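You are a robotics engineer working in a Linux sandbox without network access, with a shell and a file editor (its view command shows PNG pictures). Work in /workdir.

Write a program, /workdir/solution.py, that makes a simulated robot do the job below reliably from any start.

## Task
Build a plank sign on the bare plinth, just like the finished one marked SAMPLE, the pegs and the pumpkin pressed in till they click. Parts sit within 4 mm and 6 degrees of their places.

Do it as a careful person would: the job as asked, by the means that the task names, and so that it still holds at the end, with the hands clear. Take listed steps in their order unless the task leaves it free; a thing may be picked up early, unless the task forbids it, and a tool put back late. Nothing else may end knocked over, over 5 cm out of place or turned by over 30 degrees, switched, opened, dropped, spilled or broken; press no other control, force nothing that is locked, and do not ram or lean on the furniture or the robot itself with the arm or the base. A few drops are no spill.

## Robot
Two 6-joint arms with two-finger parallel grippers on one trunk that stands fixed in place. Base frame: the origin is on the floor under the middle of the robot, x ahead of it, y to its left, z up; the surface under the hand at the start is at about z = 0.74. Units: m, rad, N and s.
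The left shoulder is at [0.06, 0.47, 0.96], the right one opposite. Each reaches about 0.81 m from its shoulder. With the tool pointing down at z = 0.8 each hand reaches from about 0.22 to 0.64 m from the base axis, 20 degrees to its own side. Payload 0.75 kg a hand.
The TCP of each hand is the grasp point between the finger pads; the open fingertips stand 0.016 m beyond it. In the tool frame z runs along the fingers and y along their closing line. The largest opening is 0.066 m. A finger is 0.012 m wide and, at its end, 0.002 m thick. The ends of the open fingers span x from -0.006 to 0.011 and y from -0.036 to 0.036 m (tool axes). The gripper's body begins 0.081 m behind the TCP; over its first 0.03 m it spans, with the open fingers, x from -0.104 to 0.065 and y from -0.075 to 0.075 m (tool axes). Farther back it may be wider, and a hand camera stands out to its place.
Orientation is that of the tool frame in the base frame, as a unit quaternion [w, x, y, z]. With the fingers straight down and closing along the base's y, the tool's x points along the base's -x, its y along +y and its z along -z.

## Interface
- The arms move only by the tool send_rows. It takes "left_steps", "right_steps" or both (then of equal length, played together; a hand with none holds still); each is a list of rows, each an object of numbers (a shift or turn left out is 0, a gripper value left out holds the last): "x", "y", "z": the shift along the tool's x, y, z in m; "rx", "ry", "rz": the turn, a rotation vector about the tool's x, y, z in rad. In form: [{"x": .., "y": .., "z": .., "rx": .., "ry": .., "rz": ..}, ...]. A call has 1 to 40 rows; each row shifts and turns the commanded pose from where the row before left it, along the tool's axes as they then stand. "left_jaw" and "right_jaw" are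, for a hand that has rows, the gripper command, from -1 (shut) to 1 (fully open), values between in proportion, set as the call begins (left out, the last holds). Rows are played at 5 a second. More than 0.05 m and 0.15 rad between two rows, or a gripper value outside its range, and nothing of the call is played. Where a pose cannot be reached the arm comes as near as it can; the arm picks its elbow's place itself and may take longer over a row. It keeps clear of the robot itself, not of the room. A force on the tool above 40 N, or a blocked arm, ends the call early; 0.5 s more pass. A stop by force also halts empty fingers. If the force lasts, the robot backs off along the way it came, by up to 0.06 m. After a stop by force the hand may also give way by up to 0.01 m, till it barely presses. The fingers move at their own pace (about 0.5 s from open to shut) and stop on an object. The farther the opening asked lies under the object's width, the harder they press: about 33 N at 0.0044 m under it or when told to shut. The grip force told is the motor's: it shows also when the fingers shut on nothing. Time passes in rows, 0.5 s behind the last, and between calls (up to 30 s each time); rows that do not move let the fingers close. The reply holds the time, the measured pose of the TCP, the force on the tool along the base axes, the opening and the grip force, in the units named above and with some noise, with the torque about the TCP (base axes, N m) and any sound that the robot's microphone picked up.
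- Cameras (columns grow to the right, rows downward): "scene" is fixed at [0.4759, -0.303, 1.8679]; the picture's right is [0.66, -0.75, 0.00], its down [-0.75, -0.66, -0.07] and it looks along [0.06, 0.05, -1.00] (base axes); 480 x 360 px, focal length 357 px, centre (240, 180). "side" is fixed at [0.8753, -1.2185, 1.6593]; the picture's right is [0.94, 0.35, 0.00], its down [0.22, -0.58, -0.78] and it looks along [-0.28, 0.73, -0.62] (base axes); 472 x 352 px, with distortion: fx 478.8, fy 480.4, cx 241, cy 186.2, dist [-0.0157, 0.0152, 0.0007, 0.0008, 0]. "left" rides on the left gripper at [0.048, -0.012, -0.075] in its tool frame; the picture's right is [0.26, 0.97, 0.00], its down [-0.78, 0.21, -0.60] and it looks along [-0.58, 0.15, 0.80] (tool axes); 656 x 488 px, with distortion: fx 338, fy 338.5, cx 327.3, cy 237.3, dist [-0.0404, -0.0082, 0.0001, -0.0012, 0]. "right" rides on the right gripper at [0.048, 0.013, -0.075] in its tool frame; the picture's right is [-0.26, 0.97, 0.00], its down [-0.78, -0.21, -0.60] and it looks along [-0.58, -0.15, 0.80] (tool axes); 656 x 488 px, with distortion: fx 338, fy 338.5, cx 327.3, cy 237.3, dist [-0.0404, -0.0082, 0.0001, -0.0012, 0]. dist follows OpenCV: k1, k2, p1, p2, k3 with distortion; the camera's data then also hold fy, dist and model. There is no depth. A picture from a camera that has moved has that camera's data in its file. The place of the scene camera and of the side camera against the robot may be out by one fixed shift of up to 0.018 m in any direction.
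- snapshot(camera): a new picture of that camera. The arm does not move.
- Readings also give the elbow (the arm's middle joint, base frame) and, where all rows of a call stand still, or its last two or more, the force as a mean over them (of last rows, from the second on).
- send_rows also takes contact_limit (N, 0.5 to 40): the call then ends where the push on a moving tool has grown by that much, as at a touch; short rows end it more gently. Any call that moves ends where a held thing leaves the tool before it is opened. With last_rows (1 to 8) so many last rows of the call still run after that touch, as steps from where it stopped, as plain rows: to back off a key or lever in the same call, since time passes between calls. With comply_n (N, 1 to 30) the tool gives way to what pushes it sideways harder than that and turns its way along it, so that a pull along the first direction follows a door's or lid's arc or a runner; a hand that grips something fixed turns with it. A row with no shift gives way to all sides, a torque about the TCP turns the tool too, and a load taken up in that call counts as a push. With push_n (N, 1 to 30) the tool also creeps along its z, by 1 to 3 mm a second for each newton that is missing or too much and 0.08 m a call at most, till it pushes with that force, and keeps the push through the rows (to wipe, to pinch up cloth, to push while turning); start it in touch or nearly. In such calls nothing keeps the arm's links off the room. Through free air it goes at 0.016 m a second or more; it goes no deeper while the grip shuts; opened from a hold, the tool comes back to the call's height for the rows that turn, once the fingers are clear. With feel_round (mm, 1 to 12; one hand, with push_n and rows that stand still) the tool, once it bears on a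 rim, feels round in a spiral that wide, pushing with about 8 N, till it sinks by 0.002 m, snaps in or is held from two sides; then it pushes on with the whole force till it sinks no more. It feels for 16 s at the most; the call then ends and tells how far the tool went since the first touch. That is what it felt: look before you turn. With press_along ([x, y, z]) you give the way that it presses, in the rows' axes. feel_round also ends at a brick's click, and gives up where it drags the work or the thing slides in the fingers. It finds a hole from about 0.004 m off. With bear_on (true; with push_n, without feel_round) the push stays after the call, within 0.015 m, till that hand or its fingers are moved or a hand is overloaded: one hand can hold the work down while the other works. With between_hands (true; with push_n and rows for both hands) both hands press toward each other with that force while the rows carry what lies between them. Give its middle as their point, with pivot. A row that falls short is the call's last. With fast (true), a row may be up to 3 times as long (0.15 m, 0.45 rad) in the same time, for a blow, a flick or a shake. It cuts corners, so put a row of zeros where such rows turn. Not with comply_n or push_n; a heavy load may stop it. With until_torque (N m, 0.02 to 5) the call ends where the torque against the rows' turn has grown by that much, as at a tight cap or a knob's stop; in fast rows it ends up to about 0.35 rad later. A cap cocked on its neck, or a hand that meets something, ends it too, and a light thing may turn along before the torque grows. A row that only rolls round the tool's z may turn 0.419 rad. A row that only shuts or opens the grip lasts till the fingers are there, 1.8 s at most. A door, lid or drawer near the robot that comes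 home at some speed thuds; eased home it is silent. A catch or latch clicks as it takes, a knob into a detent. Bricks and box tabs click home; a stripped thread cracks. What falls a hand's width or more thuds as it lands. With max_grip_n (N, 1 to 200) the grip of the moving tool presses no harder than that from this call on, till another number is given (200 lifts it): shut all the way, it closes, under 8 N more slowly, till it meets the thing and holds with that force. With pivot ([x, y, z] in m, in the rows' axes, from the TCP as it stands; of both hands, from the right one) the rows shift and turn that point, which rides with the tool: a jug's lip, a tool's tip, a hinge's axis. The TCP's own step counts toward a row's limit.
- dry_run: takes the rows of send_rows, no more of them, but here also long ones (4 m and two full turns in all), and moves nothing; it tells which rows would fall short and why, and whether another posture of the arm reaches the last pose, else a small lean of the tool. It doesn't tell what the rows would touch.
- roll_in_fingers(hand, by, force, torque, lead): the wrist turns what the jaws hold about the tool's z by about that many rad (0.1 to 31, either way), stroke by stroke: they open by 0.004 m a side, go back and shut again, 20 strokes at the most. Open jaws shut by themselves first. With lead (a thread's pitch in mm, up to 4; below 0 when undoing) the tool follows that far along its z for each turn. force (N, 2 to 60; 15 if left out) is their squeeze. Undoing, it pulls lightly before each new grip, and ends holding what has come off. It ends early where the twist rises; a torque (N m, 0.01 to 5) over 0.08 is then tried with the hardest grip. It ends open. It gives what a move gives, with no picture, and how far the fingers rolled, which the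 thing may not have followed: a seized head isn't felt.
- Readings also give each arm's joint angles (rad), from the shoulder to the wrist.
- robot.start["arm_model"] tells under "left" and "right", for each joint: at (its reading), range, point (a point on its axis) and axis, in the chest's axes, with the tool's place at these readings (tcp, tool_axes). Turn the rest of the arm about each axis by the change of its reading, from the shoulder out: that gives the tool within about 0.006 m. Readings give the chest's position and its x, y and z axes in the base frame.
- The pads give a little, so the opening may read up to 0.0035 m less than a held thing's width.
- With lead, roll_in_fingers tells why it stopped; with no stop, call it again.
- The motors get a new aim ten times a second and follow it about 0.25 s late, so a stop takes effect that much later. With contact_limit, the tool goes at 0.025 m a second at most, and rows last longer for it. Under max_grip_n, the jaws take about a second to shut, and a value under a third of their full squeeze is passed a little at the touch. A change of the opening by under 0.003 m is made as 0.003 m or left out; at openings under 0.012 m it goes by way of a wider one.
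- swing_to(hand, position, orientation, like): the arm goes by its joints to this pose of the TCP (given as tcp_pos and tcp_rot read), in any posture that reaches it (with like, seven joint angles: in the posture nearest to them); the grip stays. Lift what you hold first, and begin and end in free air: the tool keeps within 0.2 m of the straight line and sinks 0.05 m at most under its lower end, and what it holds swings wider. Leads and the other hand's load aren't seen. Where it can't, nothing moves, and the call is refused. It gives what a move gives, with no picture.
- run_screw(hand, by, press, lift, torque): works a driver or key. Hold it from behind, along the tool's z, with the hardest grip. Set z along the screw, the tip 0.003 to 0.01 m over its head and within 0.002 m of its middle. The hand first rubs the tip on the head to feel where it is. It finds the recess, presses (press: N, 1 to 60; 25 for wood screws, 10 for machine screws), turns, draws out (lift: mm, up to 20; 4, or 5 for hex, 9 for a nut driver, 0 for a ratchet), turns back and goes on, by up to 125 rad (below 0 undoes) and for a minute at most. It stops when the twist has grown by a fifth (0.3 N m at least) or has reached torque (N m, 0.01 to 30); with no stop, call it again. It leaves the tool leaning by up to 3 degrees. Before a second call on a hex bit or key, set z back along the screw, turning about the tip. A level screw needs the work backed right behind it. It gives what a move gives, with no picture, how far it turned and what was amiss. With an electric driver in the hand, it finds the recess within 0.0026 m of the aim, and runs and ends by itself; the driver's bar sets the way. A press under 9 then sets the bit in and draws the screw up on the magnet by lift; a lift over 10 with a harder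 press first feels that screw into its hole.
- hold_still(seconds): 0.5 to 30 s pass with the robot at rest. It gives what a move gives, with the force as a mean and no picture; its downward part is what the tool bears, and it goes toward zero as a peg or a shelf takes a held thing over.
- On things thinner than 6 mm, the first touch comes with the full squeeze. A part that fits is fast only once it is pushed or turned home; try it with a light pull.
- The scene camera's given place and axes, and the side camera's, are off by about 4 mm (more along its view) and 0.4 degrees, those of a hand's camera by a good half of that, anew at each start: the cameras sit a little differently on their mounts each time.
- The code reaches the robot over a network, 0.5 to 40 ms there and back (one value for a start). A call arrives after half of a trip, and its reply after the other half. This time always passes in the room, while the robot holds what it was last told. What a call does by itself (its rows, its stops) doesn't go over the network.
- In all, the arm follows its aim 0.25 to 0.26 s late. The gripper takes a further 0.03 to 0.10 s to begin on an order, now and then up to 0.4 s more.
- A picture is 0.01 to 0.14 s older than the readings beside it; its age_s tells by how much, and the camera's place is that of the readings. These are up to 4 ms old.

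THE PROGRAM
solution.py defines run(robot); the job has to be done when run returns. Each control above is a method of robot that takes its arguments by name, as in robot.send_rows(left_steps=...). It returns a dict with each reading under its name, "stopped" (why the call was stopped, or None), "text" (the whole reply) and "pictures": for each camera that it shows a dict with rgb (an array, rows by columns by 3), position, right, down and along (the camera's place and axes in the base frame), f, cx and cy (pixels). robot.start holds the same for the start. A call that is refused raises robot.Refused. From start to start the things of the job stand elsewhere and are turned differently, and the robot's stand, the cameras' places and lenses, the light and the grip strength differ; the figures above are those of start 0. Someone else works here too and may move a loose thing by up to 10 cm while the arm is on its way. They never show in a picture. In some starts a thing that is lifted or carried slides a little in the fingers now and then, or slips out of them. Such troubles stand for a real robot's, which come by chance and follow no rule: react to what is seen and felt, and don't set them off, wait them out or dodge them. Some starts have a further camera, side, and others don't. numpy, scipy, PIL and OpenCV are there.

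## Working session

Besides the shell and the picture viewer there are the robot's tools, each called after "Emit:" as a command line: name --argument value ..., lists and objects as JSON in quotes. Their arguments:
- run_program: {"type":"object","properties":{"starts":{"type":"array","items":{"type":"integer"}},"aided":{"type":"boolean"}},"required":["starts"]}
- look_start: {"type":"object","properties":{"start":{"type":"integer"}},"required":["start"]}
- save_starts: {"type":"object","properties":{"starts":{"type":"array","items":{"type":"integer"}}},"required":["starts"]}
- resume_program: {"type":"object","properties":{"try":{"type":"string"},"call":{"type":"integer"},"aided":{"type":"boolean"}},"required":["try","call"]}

Start 0 reads:
time_s: 0.0
left_tcp_pos: [0.2749, 0.0937, 1.0772]
left_tcp_rot: [-0.002, 0.0, 1.0, 0.006]
left_force: [0.1, -0.5, -0.3]
left_wrist_torque: [0.03, 0.04, -0.01]
left_width: 0.066
left_gripper_force: 0.1
left_joint angles: [1.052, 0.276, 0.0, 1.145, 0.0, 1.733, 1.051]
left_elbow: [0.1291, 0.3491, 1.2318]
right_tcp_pos: [0.3441, -0.2384, 1.0712]
right_tcp_rot: [-0.004, 0.0, 1.0, -0.003]
right_force: [-1.2, -0.5, -0.4]
right_wrist_torque: [-0.01, -0.02, -0.01]
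right_width: 0.066
right_gripper_force: 0.1
right_joint angles: [0.684, 0.033, 0.0, 1.496, 0.0, 1.625, 0.684]
right_elbow: [0.1141, -0.4257, 1.2579]
chest position: [-0.0001, -0.0001, 0.9599]
chest axes: [[1.0, 0.0, 0.0], [0.0, 1.0, 0.0], [0.0, 0.0, 1.0]]
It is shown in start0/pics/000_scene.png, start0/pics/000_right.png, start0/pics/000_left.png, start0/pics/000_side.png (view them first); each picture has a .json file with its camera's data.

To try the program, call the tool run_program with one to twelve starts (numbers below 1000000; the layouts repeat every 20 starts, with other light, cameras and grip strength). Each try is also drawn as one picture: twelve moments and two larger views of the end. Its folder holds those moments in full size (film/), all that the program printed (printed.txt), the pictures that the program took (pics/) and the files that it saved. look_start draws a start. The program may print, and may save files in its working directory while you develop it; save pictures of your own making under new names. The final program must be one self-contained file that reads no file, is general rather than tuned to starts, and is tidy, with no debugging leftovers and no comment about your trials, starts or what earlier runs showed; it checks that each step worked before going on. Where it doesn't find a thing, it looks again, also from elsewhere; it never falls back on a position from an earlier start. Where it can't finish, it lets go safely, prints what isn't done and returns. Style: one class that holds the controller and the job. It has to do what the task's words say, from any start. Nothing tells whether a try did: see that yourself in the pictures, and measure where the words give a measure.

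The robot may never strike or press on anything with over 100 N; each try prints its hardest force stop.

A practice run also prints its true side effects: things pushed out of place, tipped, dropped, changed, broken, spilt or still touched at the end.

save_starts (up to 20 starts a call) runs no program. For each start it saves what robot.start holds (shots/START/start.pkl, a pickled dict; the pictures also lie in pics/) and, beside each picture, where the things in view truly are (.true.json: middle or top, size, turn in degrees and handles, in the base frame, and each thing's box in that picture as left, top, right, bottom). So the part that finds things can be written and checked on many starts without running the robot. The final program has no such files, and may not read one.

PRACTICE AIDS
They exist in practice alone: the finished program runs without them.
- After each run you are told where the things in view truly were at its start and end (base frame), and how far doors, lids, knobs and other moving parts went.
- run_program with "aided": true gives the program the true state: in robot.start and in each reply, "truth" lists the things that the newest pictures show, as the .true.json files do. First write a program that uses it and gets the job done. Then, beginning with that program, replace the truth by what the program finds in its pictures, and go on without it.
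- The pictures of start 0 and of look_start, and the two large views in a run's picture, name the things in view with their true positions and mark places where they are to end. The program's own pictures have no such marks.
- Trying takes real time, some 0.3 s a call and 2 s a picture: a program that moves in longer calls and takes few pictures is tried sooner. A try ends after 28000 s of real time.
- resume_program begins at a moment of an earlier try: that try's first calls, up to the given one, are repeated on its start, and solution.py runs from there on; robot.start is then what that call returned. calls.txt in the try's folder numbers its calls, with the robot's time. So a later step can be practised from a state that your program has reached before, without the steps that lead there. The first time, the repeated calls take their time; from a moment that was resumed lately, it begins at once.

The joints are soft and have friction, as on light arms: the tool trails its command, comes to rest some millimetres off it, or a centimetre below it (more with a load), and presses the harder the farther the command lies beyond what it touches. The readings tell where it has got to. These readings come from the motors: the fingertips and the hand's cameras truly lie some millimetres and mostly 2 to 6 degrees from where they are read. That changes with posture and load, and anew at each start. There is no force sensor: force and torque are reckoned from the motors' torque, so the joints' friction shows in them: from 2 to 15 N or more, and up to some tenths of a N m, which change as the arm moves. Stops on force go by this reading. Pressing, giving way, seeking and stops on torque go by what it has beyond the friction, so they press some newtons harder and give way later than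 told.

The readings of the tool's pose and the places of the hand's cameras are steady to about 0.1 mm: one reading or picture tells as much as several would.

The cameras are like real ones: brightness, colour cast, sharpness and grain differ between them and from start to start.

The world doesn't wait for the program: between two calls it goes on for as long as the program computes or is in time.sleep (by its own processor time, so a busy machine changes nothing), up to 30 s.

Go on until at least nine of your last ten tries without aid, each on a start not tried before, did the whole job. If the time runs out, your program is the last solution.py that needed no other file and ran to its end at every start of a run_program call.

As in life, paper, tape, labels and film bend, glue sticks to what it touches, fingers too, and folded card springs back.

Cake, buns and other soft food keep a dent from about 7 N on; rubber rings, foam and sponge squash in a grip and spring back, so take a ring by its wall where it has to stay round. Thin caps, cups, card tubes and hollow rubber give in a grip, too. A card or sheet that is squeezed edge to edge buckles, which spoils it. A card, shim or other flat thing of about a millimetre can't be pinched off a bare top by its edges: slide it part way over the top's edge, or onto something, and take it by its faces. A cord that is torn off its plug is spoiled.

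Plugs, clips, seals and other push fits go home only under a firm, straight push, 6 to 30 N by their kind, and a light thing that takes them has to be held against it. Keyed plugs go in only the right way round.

```bash
cd /workdir; ls -laR . | head -50; for f in start0/pics/*.json; do echo $f; cat $f; echo; done; nproc; free -g; python3 -c "import numpy, scipy, cv2, PIL, sys; print(sys.version, numpy.__version__, scipy.__version__, cv2.__version__, PIL.__version__)"
```

```text
.:
total 16
drwxr-xr-x  4 agent agent 4096 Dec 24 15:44 .
drwxr-xr-x 22 root  root  4096 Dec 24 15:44 ..
drwxr-xr-x  2 agent agent 4096 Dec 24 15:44 pics
drwxr-xr-x  3 agent agent 4096 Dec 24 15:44 start0

./pics:
total 8
drwxr-xr-x 2 agent agent 4096 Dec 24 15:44 .
drwxr-xr-x 4 agent agent 4096 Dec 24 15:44 ..

./start0:
total 12
drwxr-xr-x 3 agent agent 4096 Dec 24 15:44 .
drwxr-xr-x 4 agent agent 4096 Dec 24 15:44 ..
drwxr-xr-x 2 agent agent 4096 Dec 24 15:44 pics

./start0/pics:
total 1404
drwxr-xr-x 2 agent agent   4096 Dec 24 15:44 .
drwxr-xr-x 3 agent agent   4096 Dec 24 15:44 ..
-rw-r--r-- 1 agent agent    278 Jan  1  1970 000_left.json
-rw-r--r-- 1 agent agent 468259 Jan  1  1970 000_left.png
-rw-r--r-- 1 agent agent    278 Jan  1  1970 000_right.json
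-rw-r--r-- 1 agent agent 356172 Jan  1  1970 000_right.png
-rw-r--r-- 1 agent agent    198 Jan  1  1970 000_scene.json
-rw-r--r-- 1 agent agent 302108 Jan  1  1970 000_scene.png
-rw-r--r-- 1 agent agent    275 Jan  1  1970 000_side.json
-rw-r--r-- 1 agent agent 281653 Jan  1  1970 000_side.png
start0/pics/000_left.json
{"position": [0.2269, 0.0804, 1.1508], "right": [-0.2559, 0.9667, 0.0121], "down": [0.7779, 0.1985, 0.5962], "along": [0.5739, 0.1619, -0.8027], "f": 338.0, "cx": 327.3, "cy": 237.3, "fy": 338.5, "dist": [-0.0404, -0.0082, 0.0001, -0.0012, 0], "model": "radial", "age_s": 0.027}
start0/pics/000_right.json
{"position": [0.2971, -0.2254, 1.1469], "right": [0.2561, 0.9666, -0.0089], "down": [0.7792, -0.201, 0.5937], "along": [0.572, -0.1589, -0.8047], "f": 338.0, "cx": 327.3, "cy": 237.3, "fy": 338.5, "dist": [-0.0404, -0.0082, 0.0001, -0.0012, 0], "model": "radial", "age_s": 0.04}
start0/pics/000_scene.json
{"position": [0.4759, -0.303, 1.8679], "right": [0.6576, -0.7534, 0.0], "down": [-0.7512, -0.6558, -0.0747], "along": [0.0563, 0.0491, -0.9972], "f": 356.9, "cx": 240.0, "cy": 180.0, "age_s": 0.026}
start0/pics/000_side.json
{"position": [0.8753, -1.2185, 1.6593], "right": [0.9361, 0.3518, 0.0], "down": [0.2181, -0.5805, -0.7845], "along": [-0.276, 0.7344, -0.6201], "f": 478.8, "cx": 241.0, "cy": 186.2, "fy": 480.4, "dist": [-0.0157, 0.0152, 0.0007, 0.0008, 0], "model": "radial", "age_s": 0.037}
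2
               total        used        free      shared  buff/cache   available
Mem:               3           0           3           0           0           3
Swap:              0           0           0
3.13.15 (main, Aug  5 2026, 12:25:43) [GCC 15.3.0] 2.3.5 1.16.1 4.12.0 12.3.0
```

View /workdir/start0/pics/000_scene.png

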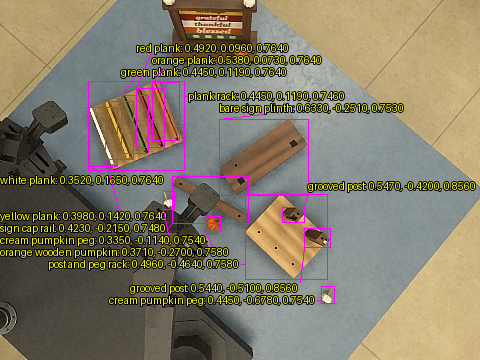

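View /workdir/start0/pics/000_right.png

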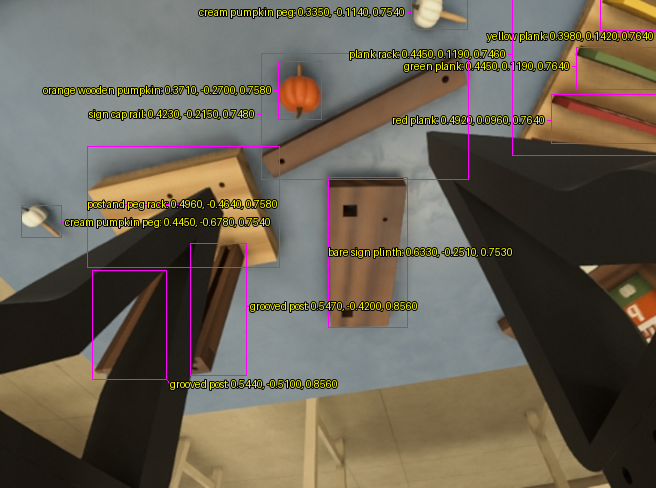

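View /workdir/start0/pics/000_left.png

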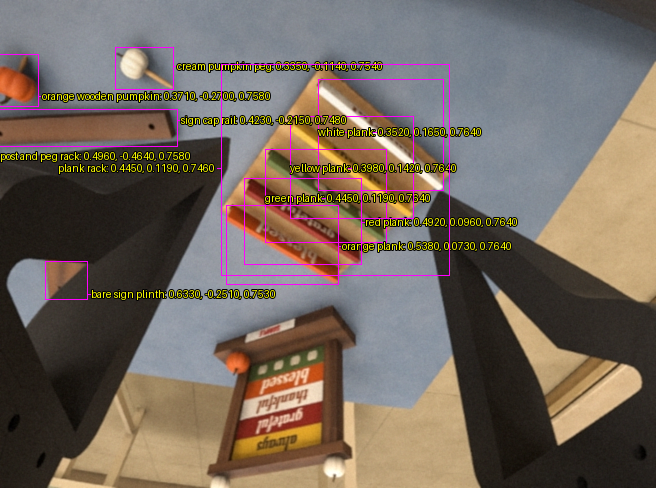

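View /workdir/start0/pics/000_side.png

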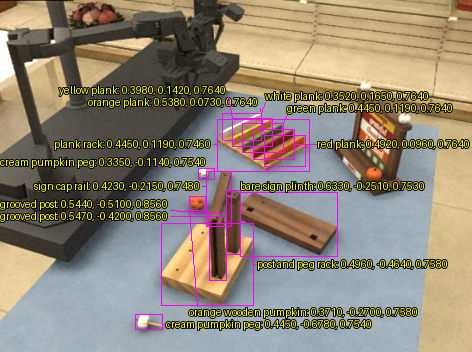

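Emit:
save_starts --starts '[0,1,2,3,4,5,6,7,8,9,10,11,12,13,14,15,16,17,18,19]'

```text
shots/0: start.pkl, pics/000_scene.true.json, pics/000_right.true.json, pics/000_left.true.json, pics/000_side.true.json
shots/1: start.pkl, pics/000_scene.true.json, pics/000_right.true.json, pics/000_left.true.json, pics/000_side.true.json
shots/2: start.pkl, pics/000_scene.true.json, pics/000_right.true.json, pics/000_left.true.json, pics/000_side.true.json
shots/3: start.pkl, pics/000_scene.true.json, pics/000_right.true.json, pics/000_left.true.json, pics/000_side.true.json
shots/4: start.pkl, pics/000_scene.true.json, pics/000_right.true.json, pics/000_left.true.json, pics/000_side.true.json
shots/5: start.pkl, pics/000_scene.true.json, pics/000_right.true.json, pics/000_left.true.json, pics/000_side.true.json
shots/6: start.pkl, pics/000_scene.true.json, pics/000_right.true.json, pics/000_left.true.json, pics/000_side.true.json
shots/7: start.pkl, pics/000_scene.true.json, pics/000_right.true.json, pics/000_left.true.json, pics/000_side.true.json
shots/8: start.pkl, pics/000_scene.true.json, pics/000_right.true.json, pics/000_left.true.json, pics/000_side.true.json
shots/9: start.pkl, pics/000_scene.true.json, pics/000_right.true.json, pics/000_left.true.json, pics/000_side.true.json
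shots/10: start.pkl, pics/000_scene.true.json, pics/000_right.true.json, pics/000_left.true.json, pics/000_side.true.json
shots/11: start.pkl, pics/000_scene.true.json, pics/000_right.true.json, pics/000_left.true.json, pics/000_side.true.json
shots/12: start.pkl, pics/000_scene.true.json, pics/000_right.true.json, pics/000_left.true.json, pics/000_side.true.json
shots/13: start.pkl, pics/000_scene.true.json, pics/000_right.true.json, pics/000_left.true.json, pics/000_side.true.json
shots/14: start.pkl, pics/000_scene.true.json, pics/000_right.true.json, pics/000_left.true.json, pics/000_side.true.json
shots/15: start.pkl, pics/000_scene.true.json, pics/000_right.true.json, pics/000_left.true.json, pics/000_side.true.json
shots/16: start.pkl, pics/000_scene.true.json, pics/000_right.true.json, pics/000_left.true.json, pics/000_side.true.json
shots/17: start.pkl, pics/000_scene.true.json, pics/000_right.true.json, pics/000_left.true.json, pics/000_side.true.json
shots/18: start.pkl, pics/000_scene.true.json, pics/000_right.true.json, pics/000_left.true.json, pics/000_side.true.json
shots/19: start.pkl, pics/000_scene.true.json, pics/000_right.true.json, pics/000_left.true.json, pics/000_side.true.json
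```

```bash
cd /workdir; ls shots/0 shots/0/pics; cat shots/0/pics/000_scene.true.json; echo; python3 -c "
import pickle
d=pickle.load(open('shots/0/start.pkl','rb'))
for k,v in d.items():
    if k=='pictures':
        for c,p in v.items(): print(c,{a:(b if a!='rgb' else b.shape) for a,b in p.items()})
    else: print(k,repr(v))
"
```

```text
shots/0:
pics
start.pkl

shots/0/pics:
000_left.json
000_left.png
000_left.true.json
000_right.json
000_right.png
000_right.true.json
000_scene.json
000_scene.png
000_scene.true.json
000_side.json
000_side.png
000_side.true.json
{"time_s": 0.0, "things": [{"name": "bare sign plinth", "centre": [0.633, -0.251, 0.753], "size": [0.27, 0.1, 0.026], "yaw": 167.0, "tilt": 0, "foot_top_z": [0.74, 0.766], "box": [219, 119, 308, 195]}, {"name": "grooved post", "centre": [0.547, -0.42, 0.856], "size": [0.026, 0.026, 0.203], "yaw": 178.0, "tilt": 0, "foot_top_z": [0.754, 0.957], "box": [282, 207, 304, 222]}, {"name": "grooved post", "centre": [0.544, -0.51, 0.856], "size": [0.026, 0.026, 0.203], "yaw": -92.0, "tilt": 0, "foot_top_z": [0.754, 0.957], "box": [304, 228, 330, 247]}, {"name": "green plank", "centre": [0.445, 0.119, 0.764], "size": [0.19, 0.008, 0.036], "yaw": -116.0, "tilt": 0, "foot_top_z": [0.746, 0.782], "box": [121, 95, 148, 153]}, {"name": "orange plank", "centre": [0.538, 0.073, 0.764], "size": [0.19, 0.008, 0.036], "yaw": -116.0, "tilt": 0, "foot_top_z": [0.746, 0.782], "box": [152, 82, 179, 140]}, {"name": "white plank", "centre": [0.352, 0.165, 0.764], "size": [0.19, 0.008, 0.036], "yaw": -116.0, "tilt": 0, "foot_top_z": [0.746, 0.782], "box": [89, 107, 117, 166]}, {"name": "red plank", "centre": [0.492, 0.096, 0.764], "size": [0.19, 0.008, 0.036], "yaw": -116.0, "tilt": 0, "foot_top_z": [0.746, 0.782], "box": [136, 88,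 164, 147]}, {"name": "yellow plank", "centre": [0.398, 0.142, 0.764], "size": [0.19, 0.008, 0.036], "yaw": -116.0, "tilt": 0, "foot_top_z": [0.746, 0.782], "box": [105, 101, 133, 159]}, {"name": "sign cap rail", "centre": [0.423, -0.215, 0.748], "size": [0.25, 0.032, 0.016], "yaw": 103.0, "tilt": 0, "foot_top_z": [0.74, 0.756], "box": [172, 176, 248, 223]}, {"name": "cream pumpkin peg", "centre": [0.335, -0.114, 0.754], "size": [0.031, 0.031, 0.062], "yaw": 62.0, "tilt": 84, "foot_top_z": [0.735, 0.773], "box": [163, 191, 174, 209]}, {"name": "cream pumpkin peg", "centre": [0.445, -0.678, 0.754], "size": [0.031, 0.031, 0.062], "yaw": -60.0, "tilt": 84, "foot_top_z": [0.732, 0.776], "box": [321, 286, 334, 303]}, {"name": "orange wooden pumpkin", "centre": [0.371, -0.27, 0.758], "size": [0.045, 0.045, 0.062], "yaw": -170.0, "tilt": 55, "foot_top_z": [0.718, 0.799], "box": [205, 216, 220, 231]}, {"name": "plank rack", "centre": [0.445, 0.119, 0.746], "size": [0.21, 0.24, 0.013], "yaw": -116.0, "tilt": 0, "foot_top_z": [0.74, 0.753], "box": [88, 81, 184, 170]}, {"name": "post and peg rack", "centre": [0.496, -0.464, 0.758], "size": [0.2, 0.16, 0.036], "yaw": -92.0, "tilt": 0, "foot_top_z": [0.74, 0.776], "box": [245, 194, 327, 279]}]}
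stopped None
text 'time_s: 0.0\nleft_tcp_pos: [0.2749, 0.0937, 1.0772]\nleft_tcp_rot: [-0.002, 0.0, 1.0, 0.006]\nleft_force: [0.1, -0.5, -0.3]\nleft_wrist_torque: [0.03, 0.04, -0.01]\nleft_width: 0.066\nleft_gripper_force: 0.1\nleft_joint angles: [1.052, 0.276, 0.0, 1.145, 0.0, 1.733, 1.051]\nleft_elbow: [0.1291, 0.3491, 1.2318]\nright_tcp_pos: [0.3441, -0.2384, 1.0712]\nright_tcp_rot: [-0.004, 0.0, 1.0, -0.003]\nright_force: [-1.2, -0.5, -0.4]\nright_wrist_torque: [-0.01, -0.02, -0.01]\nright_width: 0.066\nright_gripper_force: 0.1\nright_joint angles: [0.684, 0.033, 0.0, 1.496, 0.0, 1.625, 0.684]\nright_elbow: [0.1141, -0.4257, 1.2579]\nchest position: [-0.0001, -0.0001, 0.9599]\nchest axes: [[1.0, 0.0, 0.0], [0.0, 1.0, 0.0], [0.0, 0.0, 1.0]]'
time_s 0.0
left_tcp_pos [0.2749, 0.0937, 1.0772]
left_tcp_rot [-0.002, 0.0, 1.0, 0.006]
left_force [0.1, -0.5, -0.3]
left_wrist_torque [0.03, 0.04, -0.01]
left_width 0.066
left_gripper_force 0.1
left_joint angles [1.052, 0.276, 0.0, 1.145, 0.0, 1.733, 1.051]
left_elbow [0.1291, 0.3491, 1.2318]
right_tcp_pos [0.3441, -0.2384, 1.0712]
right_tcp_rot [-0.004, 0.0, 1.0, -0.003]
right_force [-1.2, -0.5, -0.4]
right_wrist_torque [-0.01, -0.02, -0.01]
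right_width 0.066
right_gripper_force 0.1
right_joint angles [0.684, 0.033, 0.0, 1.496, 0.0, 1.625, 0.684]
right_elbow [0.1141, -0.4257, 1.2579]
chest position [-0.0001, -0.0001, 0.9599]
chest axes [[1.0, 0.0, 0.0], [0.0, 1.0, 0.0], [0.0, 0.0, 1.0]]
scene {'position': array([ 0.4759, -0.303 ,  1.8679]), 'right': array([ 0.6576, -0.7534,  0.    ]), 'down': array([-0.7512, -0.6558, -0.0747]), 'along': array([ 0.0563,  0.0491, -0.9972]), 'f': 356.9, 'cx': 240.0, 'cy': 180.0, 'age_s': 0.026, 'rgb': (360, 480, 3)}
right {'position': array([ 0.2971, -0.2254,  1.1469]), 'right': array([ 0.2561,  0.9666, -0.0089]), 'down': array([ 0.7792, -0.201 ,  0.5937]), 'along': array([ 0.572 , -0.1589, -0.8047]), 'f': 338.0, 'cx': 327.3, 'cy': 237.3, 'fy': 338.5, 'dist': array([-0.0404, -0.0082,  0.0001, -0.0012,  0.    ]), 'model': 'radial', 'age_s': 0.04, 'rgb': (488, 656, 3)}
left {'position': array([0.2269, 0.0804, 1.1508]), 'right': array([-0.2559,  0.9667,  0.0121]), 'down': array([0.7779, 0.1985, 0.5962]), 'along': array([ 0.5739,  0.1619, -0.8027]), 'f': 338.0, 'cx': 327.3, 'cy': 237.3, 'fy': 338.5, 'dist': array([-0.0404, -0.0082,  0.0001, -0.0012,  0.    ]), 'model': 'radial', 'age_s': 0.027, 'rgb': (488, 656, 3)}
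side {'position': array([ 0.8753, -1.2185,  1.6593]), 'right': array([0.9361, 0.3518, 0.    ]), 'down': array([ 0.2181, -0.5805, -0.7845]), 'along': array([-0.276 ,  0.7344, -0.6201]), 'f': 478.8, 'cx': 241.0, 'cy': 186.2, 'fy': 480.4, 'dist': array([-0.0157,  0.0152,  0.0007,  0.0008,  0.    ]), 'model': 'radial', 'age_s': 0.037, 'rgb': (352, 472, 3)}
arm_model {'left': {'at': [1.05226, 0.27663, 0.0, 1.14494, 0.0, 1.73311, 1.05086], 'range': [[-3.05433, 3.05433], [-1.81514, 1.22173], [0.0, 0.0], [0.03491, 3.10669], [-3.05433, 3.05433], [-1.8326, 2.19911], [-3.05433, 3.05433]], 'point': [[0.06, 0.47, -0.0481], [0.06, 0.47, 0.0], [0.06, 0.47, 0.0], [0.129, 0.3491, 0.2723], [0.227, 0.1773, 0.3021], [0.276, 0.0914, 0.317], [0.2754, 0.0926, 0.2122]], 'axis': [[0.0, 0.0, -1.0], [0.8685, 0.4957, 0.0], [0.0, 0.0, 0.0], [0.8685, 0.4957, 0.0], [-0.4902, 0.8589, -0.1487], [0.8685, 0.4957, 0.0], [0.0065, -0.0114, 0.9999]], 'slides': [False, False, False, False, False, False, False], 'tcp': [0.2748, 0.0937, 0.1172], 'tool_axes': [[-1.0, 0.0005, 0.0057], [0.0006, 0.9999, 0.0114], [-0.0057, 0.0114, -0.9999]]}, 'right': {'at': [0.68452, 0.03229, 0.0, 1.49522, -0.00052, 1.6256, 0.68382], 'range': [[-3.05433, 3.05433], [-1.81514, 1.22173], [0.0, 0.0], [0.03491, 3.10669], [-3.05433, 3.05433], [-1.8326, 2.19911], [-3.05433, 3.05433]], 'point': [[0.06, -0.47, -0.048], [0.06, -0.47, 0.0], [0.06, -0.47, 0.0], [0.1136, -0.4262, 0.2979], [0.2684, -0.2999, 0.3066], [0.3458, -0.2367, 0.3109], [0.3449, -0.2375, 0.2062]], 'axis': [[0.0, 0.0, 1.0], [-0.6322, 0.7748, 0.0], [0.0, 0.0, 0.0], [-0.6322, 0.7748, 0.0], [0.774, 0.6317, 0.0433], [-0.6322, 0.7748, -0.0005], [-0.0086, -0.0076, -0.9999]], 'slides': [False, False, False, False, False, False, False], 'tcp': [0.3442, -0.2383, 0.1112], 'tool_axes':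 [[-1.0, 0.0003, 0.0078], [0.0002, 1.0, -0.0076], [-0.0078, -0.0076, -0.9999]]}}
```

Emit:
look_start --start 1

```text
time_s: 0.0
left_tcp_pos: [0.3719, 0.1915, 0.988]
left_tcp_rot: [-0.003, 0.0, 1.0, 0.004]
left_force: [-0.5, 0.3, 0.0]
left_wrist_torque: [-0.03, -0.02, 0.0]
left_width: 0.066
left_gripper_force: 0.0
left_joint angles: [0.73, 0.223, 0.0, 1.518, -0.002, 1.41, 0.73]
left_elbow: [0.1529, 0.3871, 1.2388]
right_tcp_pos: [0.3157, -0.1604, 1.0638]
right_tcp_rot: [-0.004, -0.001, 1.0, -0.004]
right_force: [0.2, -0.3, 0.3]
right_wrist_torque: [-0.05, 0.03, 0.01]
right_width: 0.066
right_gripper_force: 0.0
right_joint angles: [0.88, 0.15, 0.0, 1.368, 0.002, 1.634, 0.876]
right_elbow: [0.1261, -0.39, 1.248]
chest position: [0.0, 0.0, 0.9598]
chest axes: [[1.0, 0.0, 0.0], [0.0, 1.0, 0.0], [0.0, 0.0, 1.0]]
pictures: runs/002_start1/pics/000_scene.png, runs/002_start1/pics/000_right.png, runs/002_start1/pics/000_left.png, runs/002_start1/pics/000_side.png
```

```bash
cd /workdir; mkdir -p dev; cat > dev/mont.py <<'E'
import sys, cv2, numpy as np, os
def mont(files, out, cols, scale=1.0, labels=None):
    ims=[cv2.imread(f) if isinstance(f,str) else f for f in files]
    h=max(i.shape[0] for i in ims); w=max(i.shape[1] for i in ims)
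    rows=(len(ims)+cols-1)//cols
    M=np.zeros((rows*h,cols*w,3),np.uint8)
    for k,i in enumerate(ims):
        r,c=divmod(k,cols); M[r*h:r*h+i.shape[0],c*w:c*w+i.shape[1]]=i
        cv2.putText(M,str(labels[k] if labels else k),(c*w+3,r*h+16),cv2.FONT_HERSHEY_SIMPLEX,0.55,(0,255,255),2)
    if scale!=1: M=cv2.resize(M,None,fx=scale,fy=scale,interpolation=cv2.INTER_AREA if scale<1 else cv2.INTER_CUBIC)
    cv2.imwrite(out,M)
E
cd /workdir; python3 -c "
import sys; sys.path.insert(0,'dev')
from mont import *
mont([f'shots/{i}/pics/000_scene.png' for i in range(12)],'dev/a.png',4)
mont([f'shots/{i}/pics/000_scene.png' for i in range(12,20)],'dev/b.png',4,labels=list(range(12,20)))
"
python3 - <<'E'
import json
for s in range(20):
    T={}
    for c in ['scene','left','right','side']:
        d=json.load(open(f'/workdir/shots/{s}/pics/000_{c}.true.json'))
        for t in d['things']:
            T[(t['name'],tuple(t['centre']))]=t
    print('---',s)
    print('; '.join(f"{t['name'].replace('sign ','').replace(' plank','').replace('cream pumpkin ','').replace('orange wooden ','').replace('grooved ','').replace('post and peg ','p')} {t['centre'][0]},{t['centre'][1]},{t['centre'][2]} y{t['yaw']:.0f}"+(f" t{t['tilt']}" if t['tilt'] else '') for t in T.values()))
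E
```

```text
--- 0
bare plinth 0.633,-0.251,0.753 y167; post 0.547,-0.42,0.856 y178; post 0.544,-0.51,0.856 y-92; green 0.445,0.119,0.764 y-116; orange 0.538,0.073,0.764 y-116; white 0.352,0.165,0.764 y-116; red 0.492,0.096,0.764 y-116; yellow 0.398,0.142,0.764 y-116; cap rail 0.423,-0.215,0.748 y103; peg 0.335,-0.114,0.754 y62 t84; peg 0.445,-0.678,0.754 y-60 t84; pumpkin 0.371,-0.27,0.758 y-170 t55; plank rack 0.445,0.119,0.746 y-116; prack 0.496,-0.464,0.758 y-92
--- 1
bare plinth 0.584,-0.041,0.753 y-1; post 0.421,-0.238,0.856 y-172; post 0.434,-0.327,0.856 y-82; green 0.475,0.261,0.764 y-88; orange 0.579,0.265,0.764 y-88; white 0.371,0.256,0.764 y-88; red 0.527,0.263,0.764 y-88; yellow 0.423,0.259,0.764 y-88; cap rail 0.364,0.004,0.748 y-72; peg 0.539,-0.467,0.754 y-149 t84; peg 0.305,-0.369,0.774 y99 t2; pumpkin 0.271,-0.313,0.762 y-38 t84; plank rack 0.475,0.261,0.746 y-88; prack 0.378,-0.289,0.758 y-82
--- 2
bare plinth 0.637,0.091,0.753 y-5; post 0.606,-0.154,0.856 y157; post 0.572,-0.237,0.856 y-113; green 0.506,0.375,0.764 y-77; orange 0.607,0.398,0.764 y-77; white 0.404,0.353,0.764 y-77; red 0.557,0.387,0.764 y-77; yellow 0.455,0.364,0.764 y-77; cap rail 0.32,0.077,0.748 y27; peg 0.363,-0.111,0.754 y-135 t84; peg 0.31,-0.261,0.754 y20 t84; pumpkin 0.256,0.051,0.778 y159 t84; plank rack 0.506,0.375,0.746 y-77; prack 0.543,-0.176,0.758 y-113; finished sample sign 0.759,0.39,0.867 y-78
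--- 3
bare plinth 0.693,-0.223,0.753 y-130; post 0.435,-0.421,0.856 y-157; post 0.47,-0.504,0.856 y-67; green 0.503,0.124,0.764 y-85; orange 0.606,0.133,0.764 y-85; white 0.399,0.115,0.764 y-85; red 0.554,0.128,0.764 y-85; yellow 0.451,0.12,0.764 y-85; cap rail 0.498,-0.184,0.748 y-95; peg 0.366,-0.045,0.754 y124 t84; peg 0.588,-0.448,0.754 y-8 t84; pumpkin 0.416,-0.266,0.762 y-62 t84; plank rack 0.503,0.124,0.746 y-85; prack 0.406,-0.482,0.758 y-67
--- 4
bare plinth 0.567,-0.079,0.753 y-76; post 0.516,-0.357,0.856 y-179; post 0.518,-0.447,0.856 y-89; green 0.527,0.235,0.764 y-76; orange 0.628,0.26,0.764 y-76; white 0.426,0.21,0.764 y-76; red 0.577,0.248,0.764 y-76; yellow 0.476,0.223,0.764 y-76; cap rail 0.339,-0.125,0.748 y132; peg 0.31,-0.349,0.754 y20 t84; peg 0.55,-0.294,0.754 y113 t84; pumpkin 0.501,-0.547,0.762 y4 t84; plank rack 0.527,0.235,0.746 y-76
--- 5
bare plinth 0.414,0.009,0.753 y178; post 0.519,-0.326,0.856 y169; post 0.502,-0.414,0.856 y-101; green 0.497,0.218,0.764 y-89; orange 0.601,0.22,0.764 y-89; white 0.393,0.215,0.764 y-89; red 0.549,0.219,0.764 y-89; yellow 0.445,0.217,0.764 y-89; cap rail 0.625,-0.156,0.748 y-88; peg 0.402,-0.139,0.754 y124 t84; peg 0.392,-0.279,0.775 y-63 t2; pumpkin 0.559,-0.111,0.762 y-80 t84; plank rack 0.497,0.218,0.746 y-89
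--- 6
bare plinth 0.58,-0.11,0.753 y60; post 0.485,-0.361,0.856 y-179; post 0.487,-0.451,0.856 y-89; green 0.502,0.213,0.764 y-86; orange 0.606,0.219,0.764 y-86; white 0.398,0.206,0.764 y-86; red 0.554,0.216,0.764 y-86; yellow 0.45,0.209,0.764 y-86; cap rail 0.32,-0.057,0.748 y-123; peg 0.327,-0.254,0.754 y148 t84; peg 0.653,-0.416,0.754 y-168 t84; pumpkin 0.329,-0.537,0.762 y-127 t84; prack 0.436,-0.407,0.758 y-89; plank rack 0.502,0.213,0.746 y-86
--- 7
bare plinth 0.465,0.094,0.753 y0; post 0.397,-0.252,0.856 y-158; post 0.431,-0.336,0.856 y-68; green 0.456,0.31,0.764 y-77; orange 0.558,0.333,0.764 y-77; white 0.355,0.288,0.764 y-77; red 0.507,0.322,0.764 y-77; yellow 0.406,0.299,0.764 y-77; cap rail 0.3,-0.066,0.748 y140; peg 0.59,-0.124,0.754 y167 t84; peg 0.487,-0.09,0.754 y167 t84; pumpkin 0.68,-0.07,0.762 y-65 t84; plank rack 0.456,0.31,0.746 y-77; prack 0.368,-0.313,0.758 y-68
--- 8
bare plinth 0.581,-0.012,0.753 y-67; post 0.535,-0.305,0.856 y180; post 0.535,-0.395,0.856 y-90; green 0.477,0.277,0.764 y-96; orange 0.581,0.267,0.764 y-96; white 0.374,0.287,0.764 y-96; red 0.529,0.272,0.764 y-96; yellow 0.425,0.282,0.764 y-96; cap rail 0.31,-0.058,0.748 y72; peg 0.717,-0.224,0.754 y39 t84; peg 0.514,-0.508,0.754 y-39 t84; pumpkin 0.321,-0.212,0.762 y179 t84; plank rack 0.477,0.277,0.746 y-96; prack 0.485,-0.35,0.758 y-90
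--- 9
bare plinth 0.627,-0.101,0.753 y91; post 0.617,-0.313,0.856 y178; post 0.614,-0.403,0.856 y-92; green 0.539,0.232,0.764 y-76; orange 0.64,0.258,0.764 y-76; white 0.439,0.207,0.764 y-76; red 0.59,0.245,0.764 y-76; yellow 0.489,0.22,0.764 y-76; cap rail 0.295,-0.19,0.748 y74; peg 0.389,-0.153,0.754 y-166 t84; peg 0.5,-0.458,0.774 y-56 t4; pumpkin 0.5,-0.207,0.762 y48 t84; plank rack 0.539,0.232,0.746 y-76
--- 10
bare plinth 0.596,-0.111,0.753 y-172; post 0.535,-0.355,0.856 y180; post 0.535,-0.445,0.856 y-90; green 0.455,0.094,0.764 y-95; orange 0.559,0.085,0.764 y-95; white 0.351,0.102,0.764 y-95; red 0.507,0.089,0.764 y-95; yellow 0.403,0.098,0.764 y-95; cap rail 0.571,-0.255,0.748 y179; peg 0.332,-0.303,0.754 y-166 t84; peg 0.497,-0.537,0.754 y-9 t84; pumpkin 0.326,-0.19,0.762 y-117 t84; prack 0.485,-0.4,0.758 y-90; plank rack 0.455,0.094,0.746 y-95
--- 11
bare plinth 0.493,-0.1,0.753 y87; post 0.616,-0.395,0.856 y-178; post 0.62,-0.485,0.856 y-88; green 0.563,0.179,0.764 y-98; orange 0.666,0.164,0.764 y-98; white 0.46,0.194,0.764 y-98; red 0.614,0.171,0.764 y-98; yellow 0.511,0.186,0.764 y-98; cap rail 0.34,0.15,0.748 y90; peg 0.655,-0.181,0.754 y-57 t84; peg 0.404,-0.313,0.754 y-82 t84; pumpkin 0.377,-0.235,0.762 y-33 t84; plank rack 0.563,0.179,0.746 y-98
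--- 12
bare plinth 0.687,-0.16,0.753 y158; post 0.49,-0.431,0.856 y-179; post 0.492,-0.521,0.856 y-89; green 0.444,0.085,0.764 y-92; orange 0.547,0.082,0.764 y-92; white 0.34,0.088,0.764 y-92; red 0.495,0.083,0.764 y-92; yellow 0.392,0.086,0.764 y-92; cap rail 0.444,-0.185,0.748 y-92; peg 0.355,-0.204,0.754 y71 t84; peg 0.683,-0.442,0.754 y62 t84; pumpkin 0.55,-0.371,0.762 y-42 t84; plank rack 0.444,0.085,0.746 y-92
--- 13
bare plinth 0.574,0.047,0.753 y123; post 0.596,-0.2,0.856 y-153; post 0.637,-0.28,0.856 y-63; green 0.511,0.335,0.764 y-97; orange 0.614,0.323,0.764 y-97; white 0.408,0.348,0.764 y-97; red 0.563,0.329,0.764 y-97; yellow 0.46,0.342,0.764 y-97; cap rail 0.279,0.079,0.748 y94; peg 0.267,-0.23,0.754 y-116 t84; peg 0.396,0.05,0.754 y126 t84; pumpkin 0.372,-0.126,0.762 y170 t84; plank rack 0.511,0.335,0.746 y-97
--- 14
bare plinth 0.621,-0.067,0.753 y-70; post 0.535,-0.355,0.856 y180; post 0.535,-0.445,0.856 y-90; green 0.493,0.239,0.764 y-97; orange 0.596,0.226,0.764 y-97; white 0.389,0.252,0.764 y-97; red 0.544,0.233,0.764 y-97; yellow 0.441,0.246,0.764 y-97; cap rail 0.438,-0.057,0.748 y96; peg 0.352,-0.296,0.754 y-165 t84; peg 0.685,-0.401,0.754 y-63 t84; pumpkin 0.342,-0.42,0.762 y0 t84; plank rack 0.493,0.239,0.746 y-97
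--- 15
bare plinth 0.586,-0.192,0.753 y-4; post 0.489,-0.469,0.856 y-179; post 0.491,-0.559,0.856 y-89; green 0.449,0.098,0.764 y-77; orange 0.55,0.121,0.764 y-77; white 0.347,0.075,0.764 y-77; red 0.5,0.11,0.764 y-77; yellow 0.398,0.087,0.764 y-77; cap rail 0.38,-0.333,0.748 y165; peg 0.352,-0.192,0.754 y135 t84; peg 0.62,-0.45,0.754 y-33 t84; pumpkin 0.545,-0.317,0.762 y29 t84; plank rack 0.449,0.098,0.746 y-77; prack 0.44,-0.516,0.758 y-89
--- 16
bare plinth 0.369,0.279,0.753 y84; post 0.527,-0.227,0.856 y172; post 0.515,-0.316,0.856 y-98; green 0.625,0.364,0.764 y-100; orange 0.727,0.345,0.764 y-100; white 0.522,0.383,0.764 y-100; red 0.676,0.354,0.764 y-100; yellow 0.573,0.373,0.764 y-100; cap rail 0.526,0.045,0.748 y172; peg 0.249,-0.212,0.754 y-140 t84; peg 0.704,-0.137,0.754 y6 t84; pumpkin 0.595,-0.058,0.762 y-174 t84; prack 0.472,-0.265,0.758 y-98
--- 17
bare plinth 0.586,-0.16,0.753 y21; post 0.535,-0.355,0.856 y180; post 0.535,-0.445,0.856 y-90; green 0.565,0.244,0.764 y-89; orange 0.669,0.245,0.764 y-89; white 0.461,0.243,0.764 y-89; red 0.617,0.245,0.764 y-89; yellow 0.513,0.244,0.764 y-89; cap rail 0.41,0.004,0.748 y0; peg 0.36,-0.296,0.754 y55 t84; peg 0.72,-0.324,0.754 y-59 t84; pumpkin 0.354,-0.452,0.762 y160 t84; plank rack 0.565,0.244,0.746 y-89
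--- 18
bare plinth 0.402,-0.121,0.753 y-17; post 0.563,-0.457,0.856 y-159; post 0.594,-0.542,0.856 y-69; green 0.56,0.138,0.764 y-113; orange 0.655,0.097,0.764 y-113; white 0.464,0.179,0.764 y-113; red 0.608,0.117,0.764 y-113; yellow 0.512,0.158,0.764 y-113; cap rail 0.329,-0.398,0.748 y77; peg 0.668,-0.219,0.754 y-110 t84; peg 0.466,-0.253,0.754 y25 t84; pumpkin 0.679,-0.57,0.762 y16 t84; plank rack 0.56,0.138,0.746 y-113; prack 0.532,-0.517,0.758 y-69
--- 19
bare plinth 0.553,0.012,0.753 y-90; post 0.516,-0.232,0.856 y-175; post 0.523,-0.322,0.856 y-85; green 0.41,0.298,0.764 y-82; orange 0.513,0.313,0.764 y-82; white 0.307,0.283,0.764 y-82; red 0.462,0.305,0.764 y-82; yellow 0.359,0.29,0.764 y-82; cap rail 0.38,0.004,0.748 y-55; peg 0.615,-0.349,0.754 y-93 t84; peg 0.248,-0.165,0.754 y78 t84; pumpkin 0.279,-0.059,0.762 y20 t84; plank rack 0.41,0.298,0.746 y-82; prack 0.47,-0.281,0.758 y-85
```

View /workdir/dev/a.png

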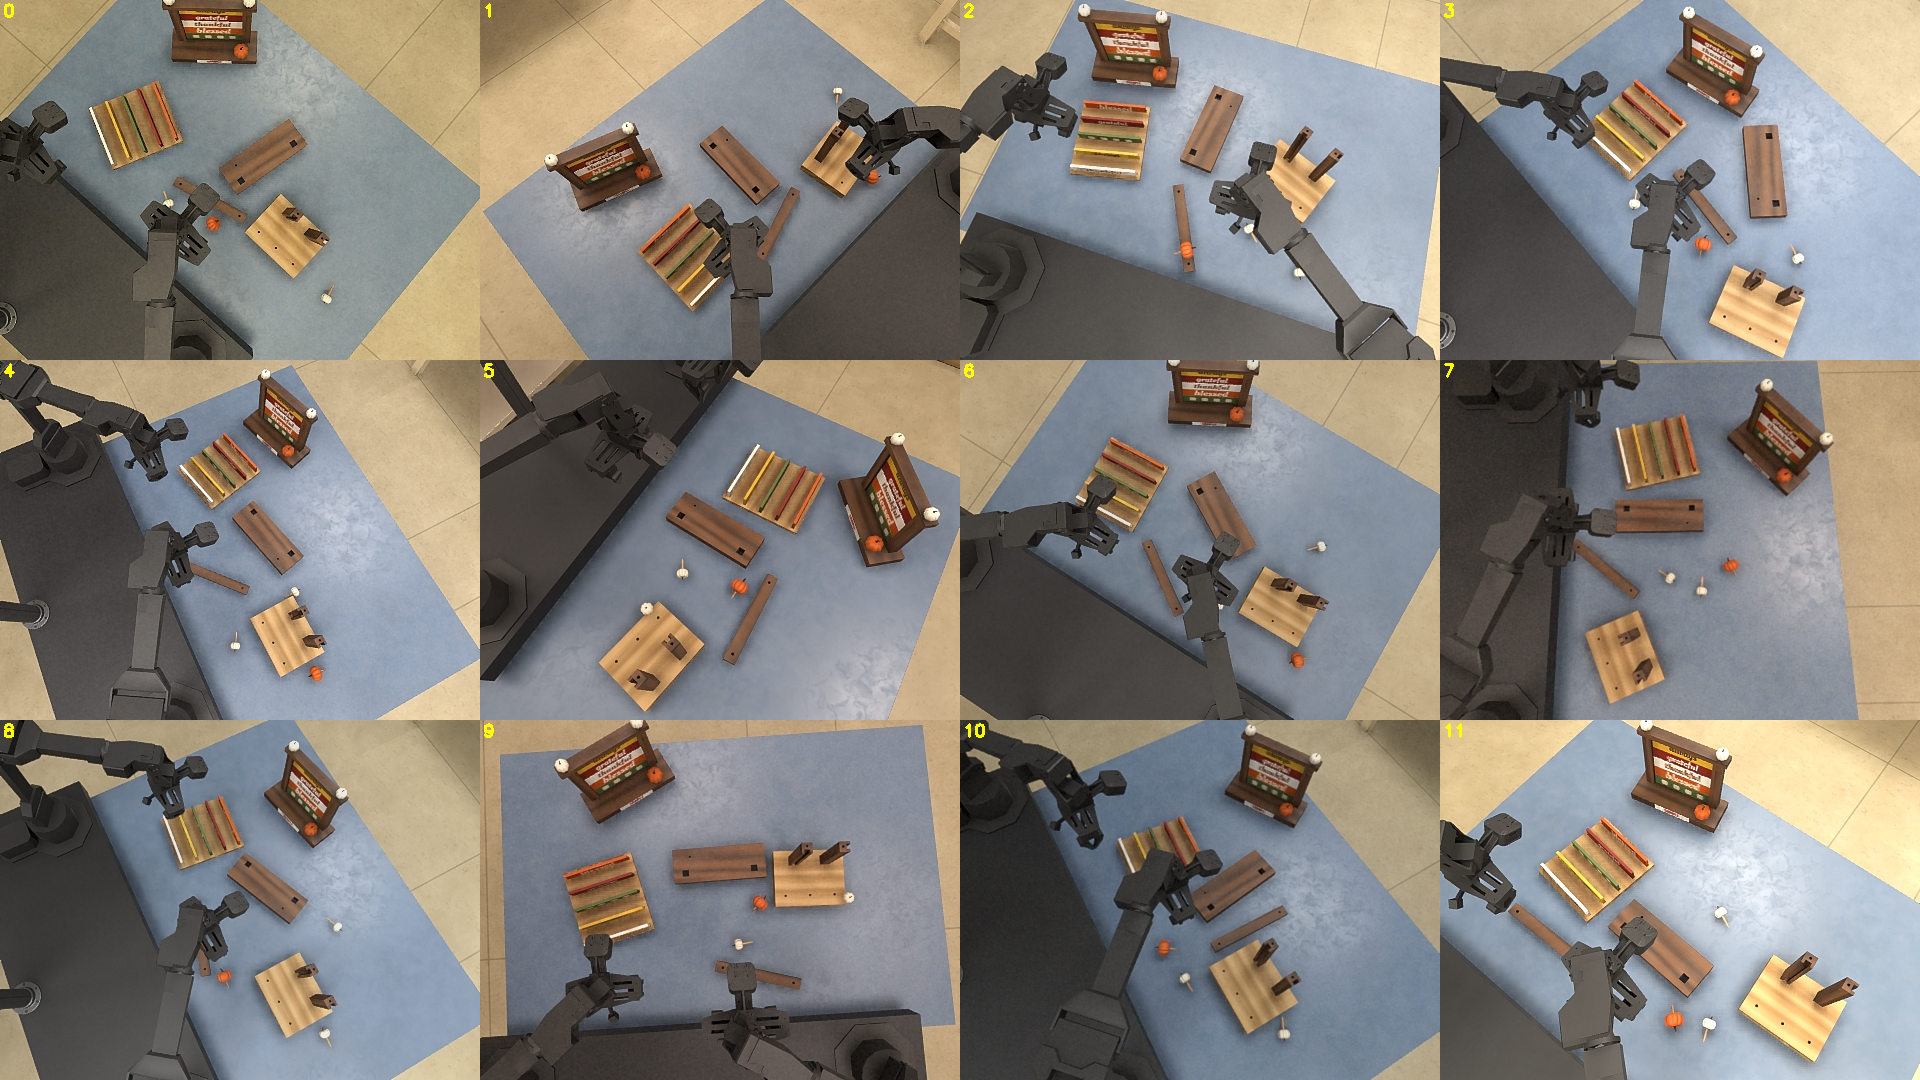

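View /workdir/dev/b.png

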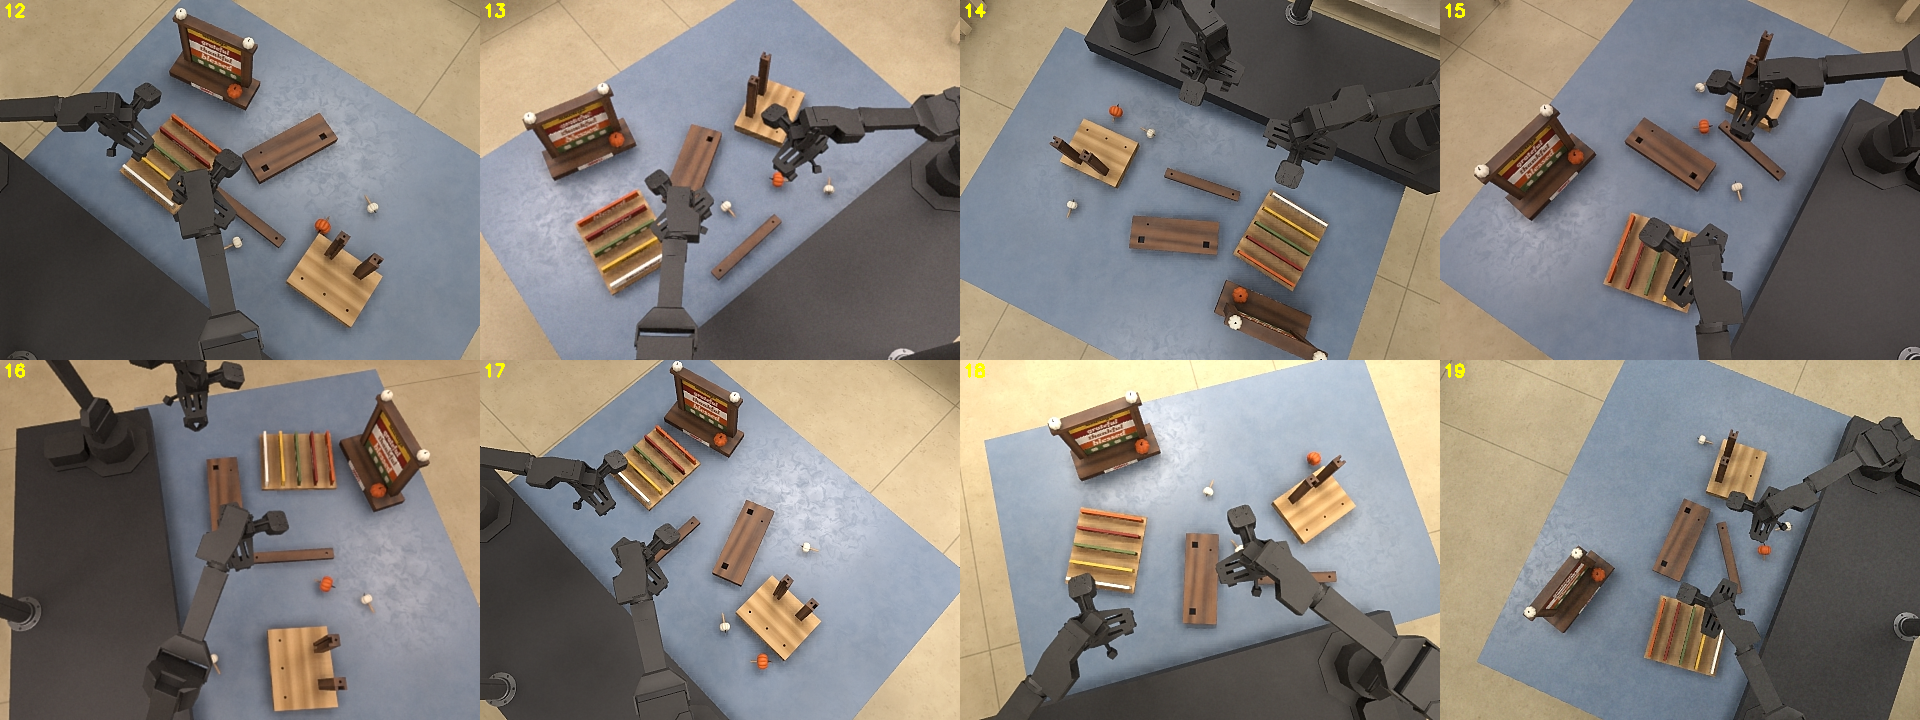

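```bash
cd /workdir; python3 - <<'E'
import sys; sys.path.insert(0,'dev')
from mont import *
mont([f'shots/{i}/pics/000_{c}.png' for i,c in [(1,'right'),(5,'right'),(9,'right'),(2,'left'),(2,'right'),(1,'left')]],'dev/a.png',3,labels=['1r','5r','9r','2l','2r','1l'])
mont([f'shots/{i}/pics/000_side.png' for i in [1,2,5,9,16,18]],'dev/b.png',3,scale=1.4,labels=[1,2,5,9,16,18])
E
cat shots/2/pics/000_scene.true.json | python3 -c "
import json,sys
for t in json.load(sys.stdin)['things']: print(t)"
```

```text
{'name': 'bare sign plinth', 'centre': [0.637, 0.091, 0.753], 'size': [0.27, 0.1, 0.026], 'yaw': -5.0, 'tilt': 0, 'foot_top_z': [0.74, 0.766], 'box': [220, 85, 284, 174]}
{'name': 'grooved post', 'centre': [0.606, -0.154, 0.856], 'size': [0.026, 0.026, 0.203], 'yaw': 157.0, 'tilt': 0, 'foot_top_z': [0.754, 0.957], 'box': [323, 125, 354, 163]}
{'name': 'grooved post', 'centre': [0.572, -0.237, 0.856], 'size': [0.026, 0.026, 0.203], 'yaw': -113.0, 'tilt': 0, 'foot_top_z': [0.754, 0.957], 'box': [348, 148, 384, 182]}
{'name': 'green plank', 'centre': [0.506, 0.375, 0.764], 'size': [0.19, 0.008, 0.036], 'yaw': -77.0, 'tilt': 0, 'foot_top_z': [0.746, 0.782], 'box': [117, 131, 182, 143]}
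{'name': 'orange plank', 'centre': [0.607, 0.398, 0.764], 'size': [0.19, 0.008, 0.036], 'yaw': -77.0, 'tilt': 0, 'foot_top_z': [0.746, 0.782], 'box': [124, 100, 187, 113]}
{'name': 'white plank', 'centre': [0.404, 0.353, 0.764], 'size': [0.19, 0.008, 0.036], 'yaw': -77.0, 'tilt': 0, 'foot_top_z': [0.746, 0.782], 'box': [110, 164, 177, 176]}
{'name': 'red plank', 'centre': [0.557, 0.387, 0.764], 'size': [0.19, 0.008, 0.036], 'yaw': -77.0, 'tilt': 0, 'foot_top_z': [0.746, 0.782], 'box': [120, 116, 185, 128]}
{'name': 'yellow plank', 'centre': [0.455, 0.364, 0.764], 'size': [0.19, 0.008, 0.036], 'yaw': -77.0, 'tilt': 0, 'foot_top_z': [0.746, 0.782], 'box': [114, 148, 180, 159]}
{'name': 'sign cap rail', 'centre': [0.32, 0.077, 0.748], 'size': [0.25, 0.032, 0.016], 'yaw': 27.0, 'tilt': 0, 'foot_top_z': [0.74, 0.756], 'box': [213, 184, 236, 273]}
{'name': 'cream pumpkin peg', 'centre': [0.363, -0.111, 0.754], 'size': [0.031, 0.031, 0.062], 'yaw': -135.0, 'tilt': 84, 'foot_top_z': [0.735, 0.773], 'box': [284, 222, 297, 243]}
{'name': 'cream pumpkin peg', 'centre': [0.31, -0.261, 0.754], 'size': [0.031, 0.031, 0.062], 'yaw': 20.0, 'tilt': 84, 'foot_top_z': [0.735, 0.773], 'box': [334, 268, 345, 280]}
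{'name': 'orange wooden pumpkin', 'centre': [0.256, 0.051, 0.778], 'size': [0.045, 0.045, 0.062], 'yaw': 159.0, 'tilt': 84, 'foot_top_z': [0.75, 0.805], 'box': [214, 242, 236, 258]}
{'name': 'plank rack', 'centre': [0.506, 0.375, 0.746], 'size': [0.21, 0.24, 0.013], 'yaw': -77.0, 'tilt': 0, 'foot_top_z': [0.74, 0.753], 'box': [110, 104, 191, 181]}
{'name': 'post and peg rack', 'centre': [0.543, -0.176, 0.758], 'size': [0.2, 0.16, 0.036], 'yaw': -113.0, 'tilt': 0, 'foot_top_z': [0.74, 0.776], 'box': [306, 139, 375, 225]}
{'name': 'finished sample sign', 'centre': [0.759, 0.39, 0.867], 'size': [0.27, 0.1, 0.253], 'yaw': -78.0, 'tilt': 0, 'foot_top_z': [0.74, 0.993], 'box': [117, 4, 219, 88]}
```

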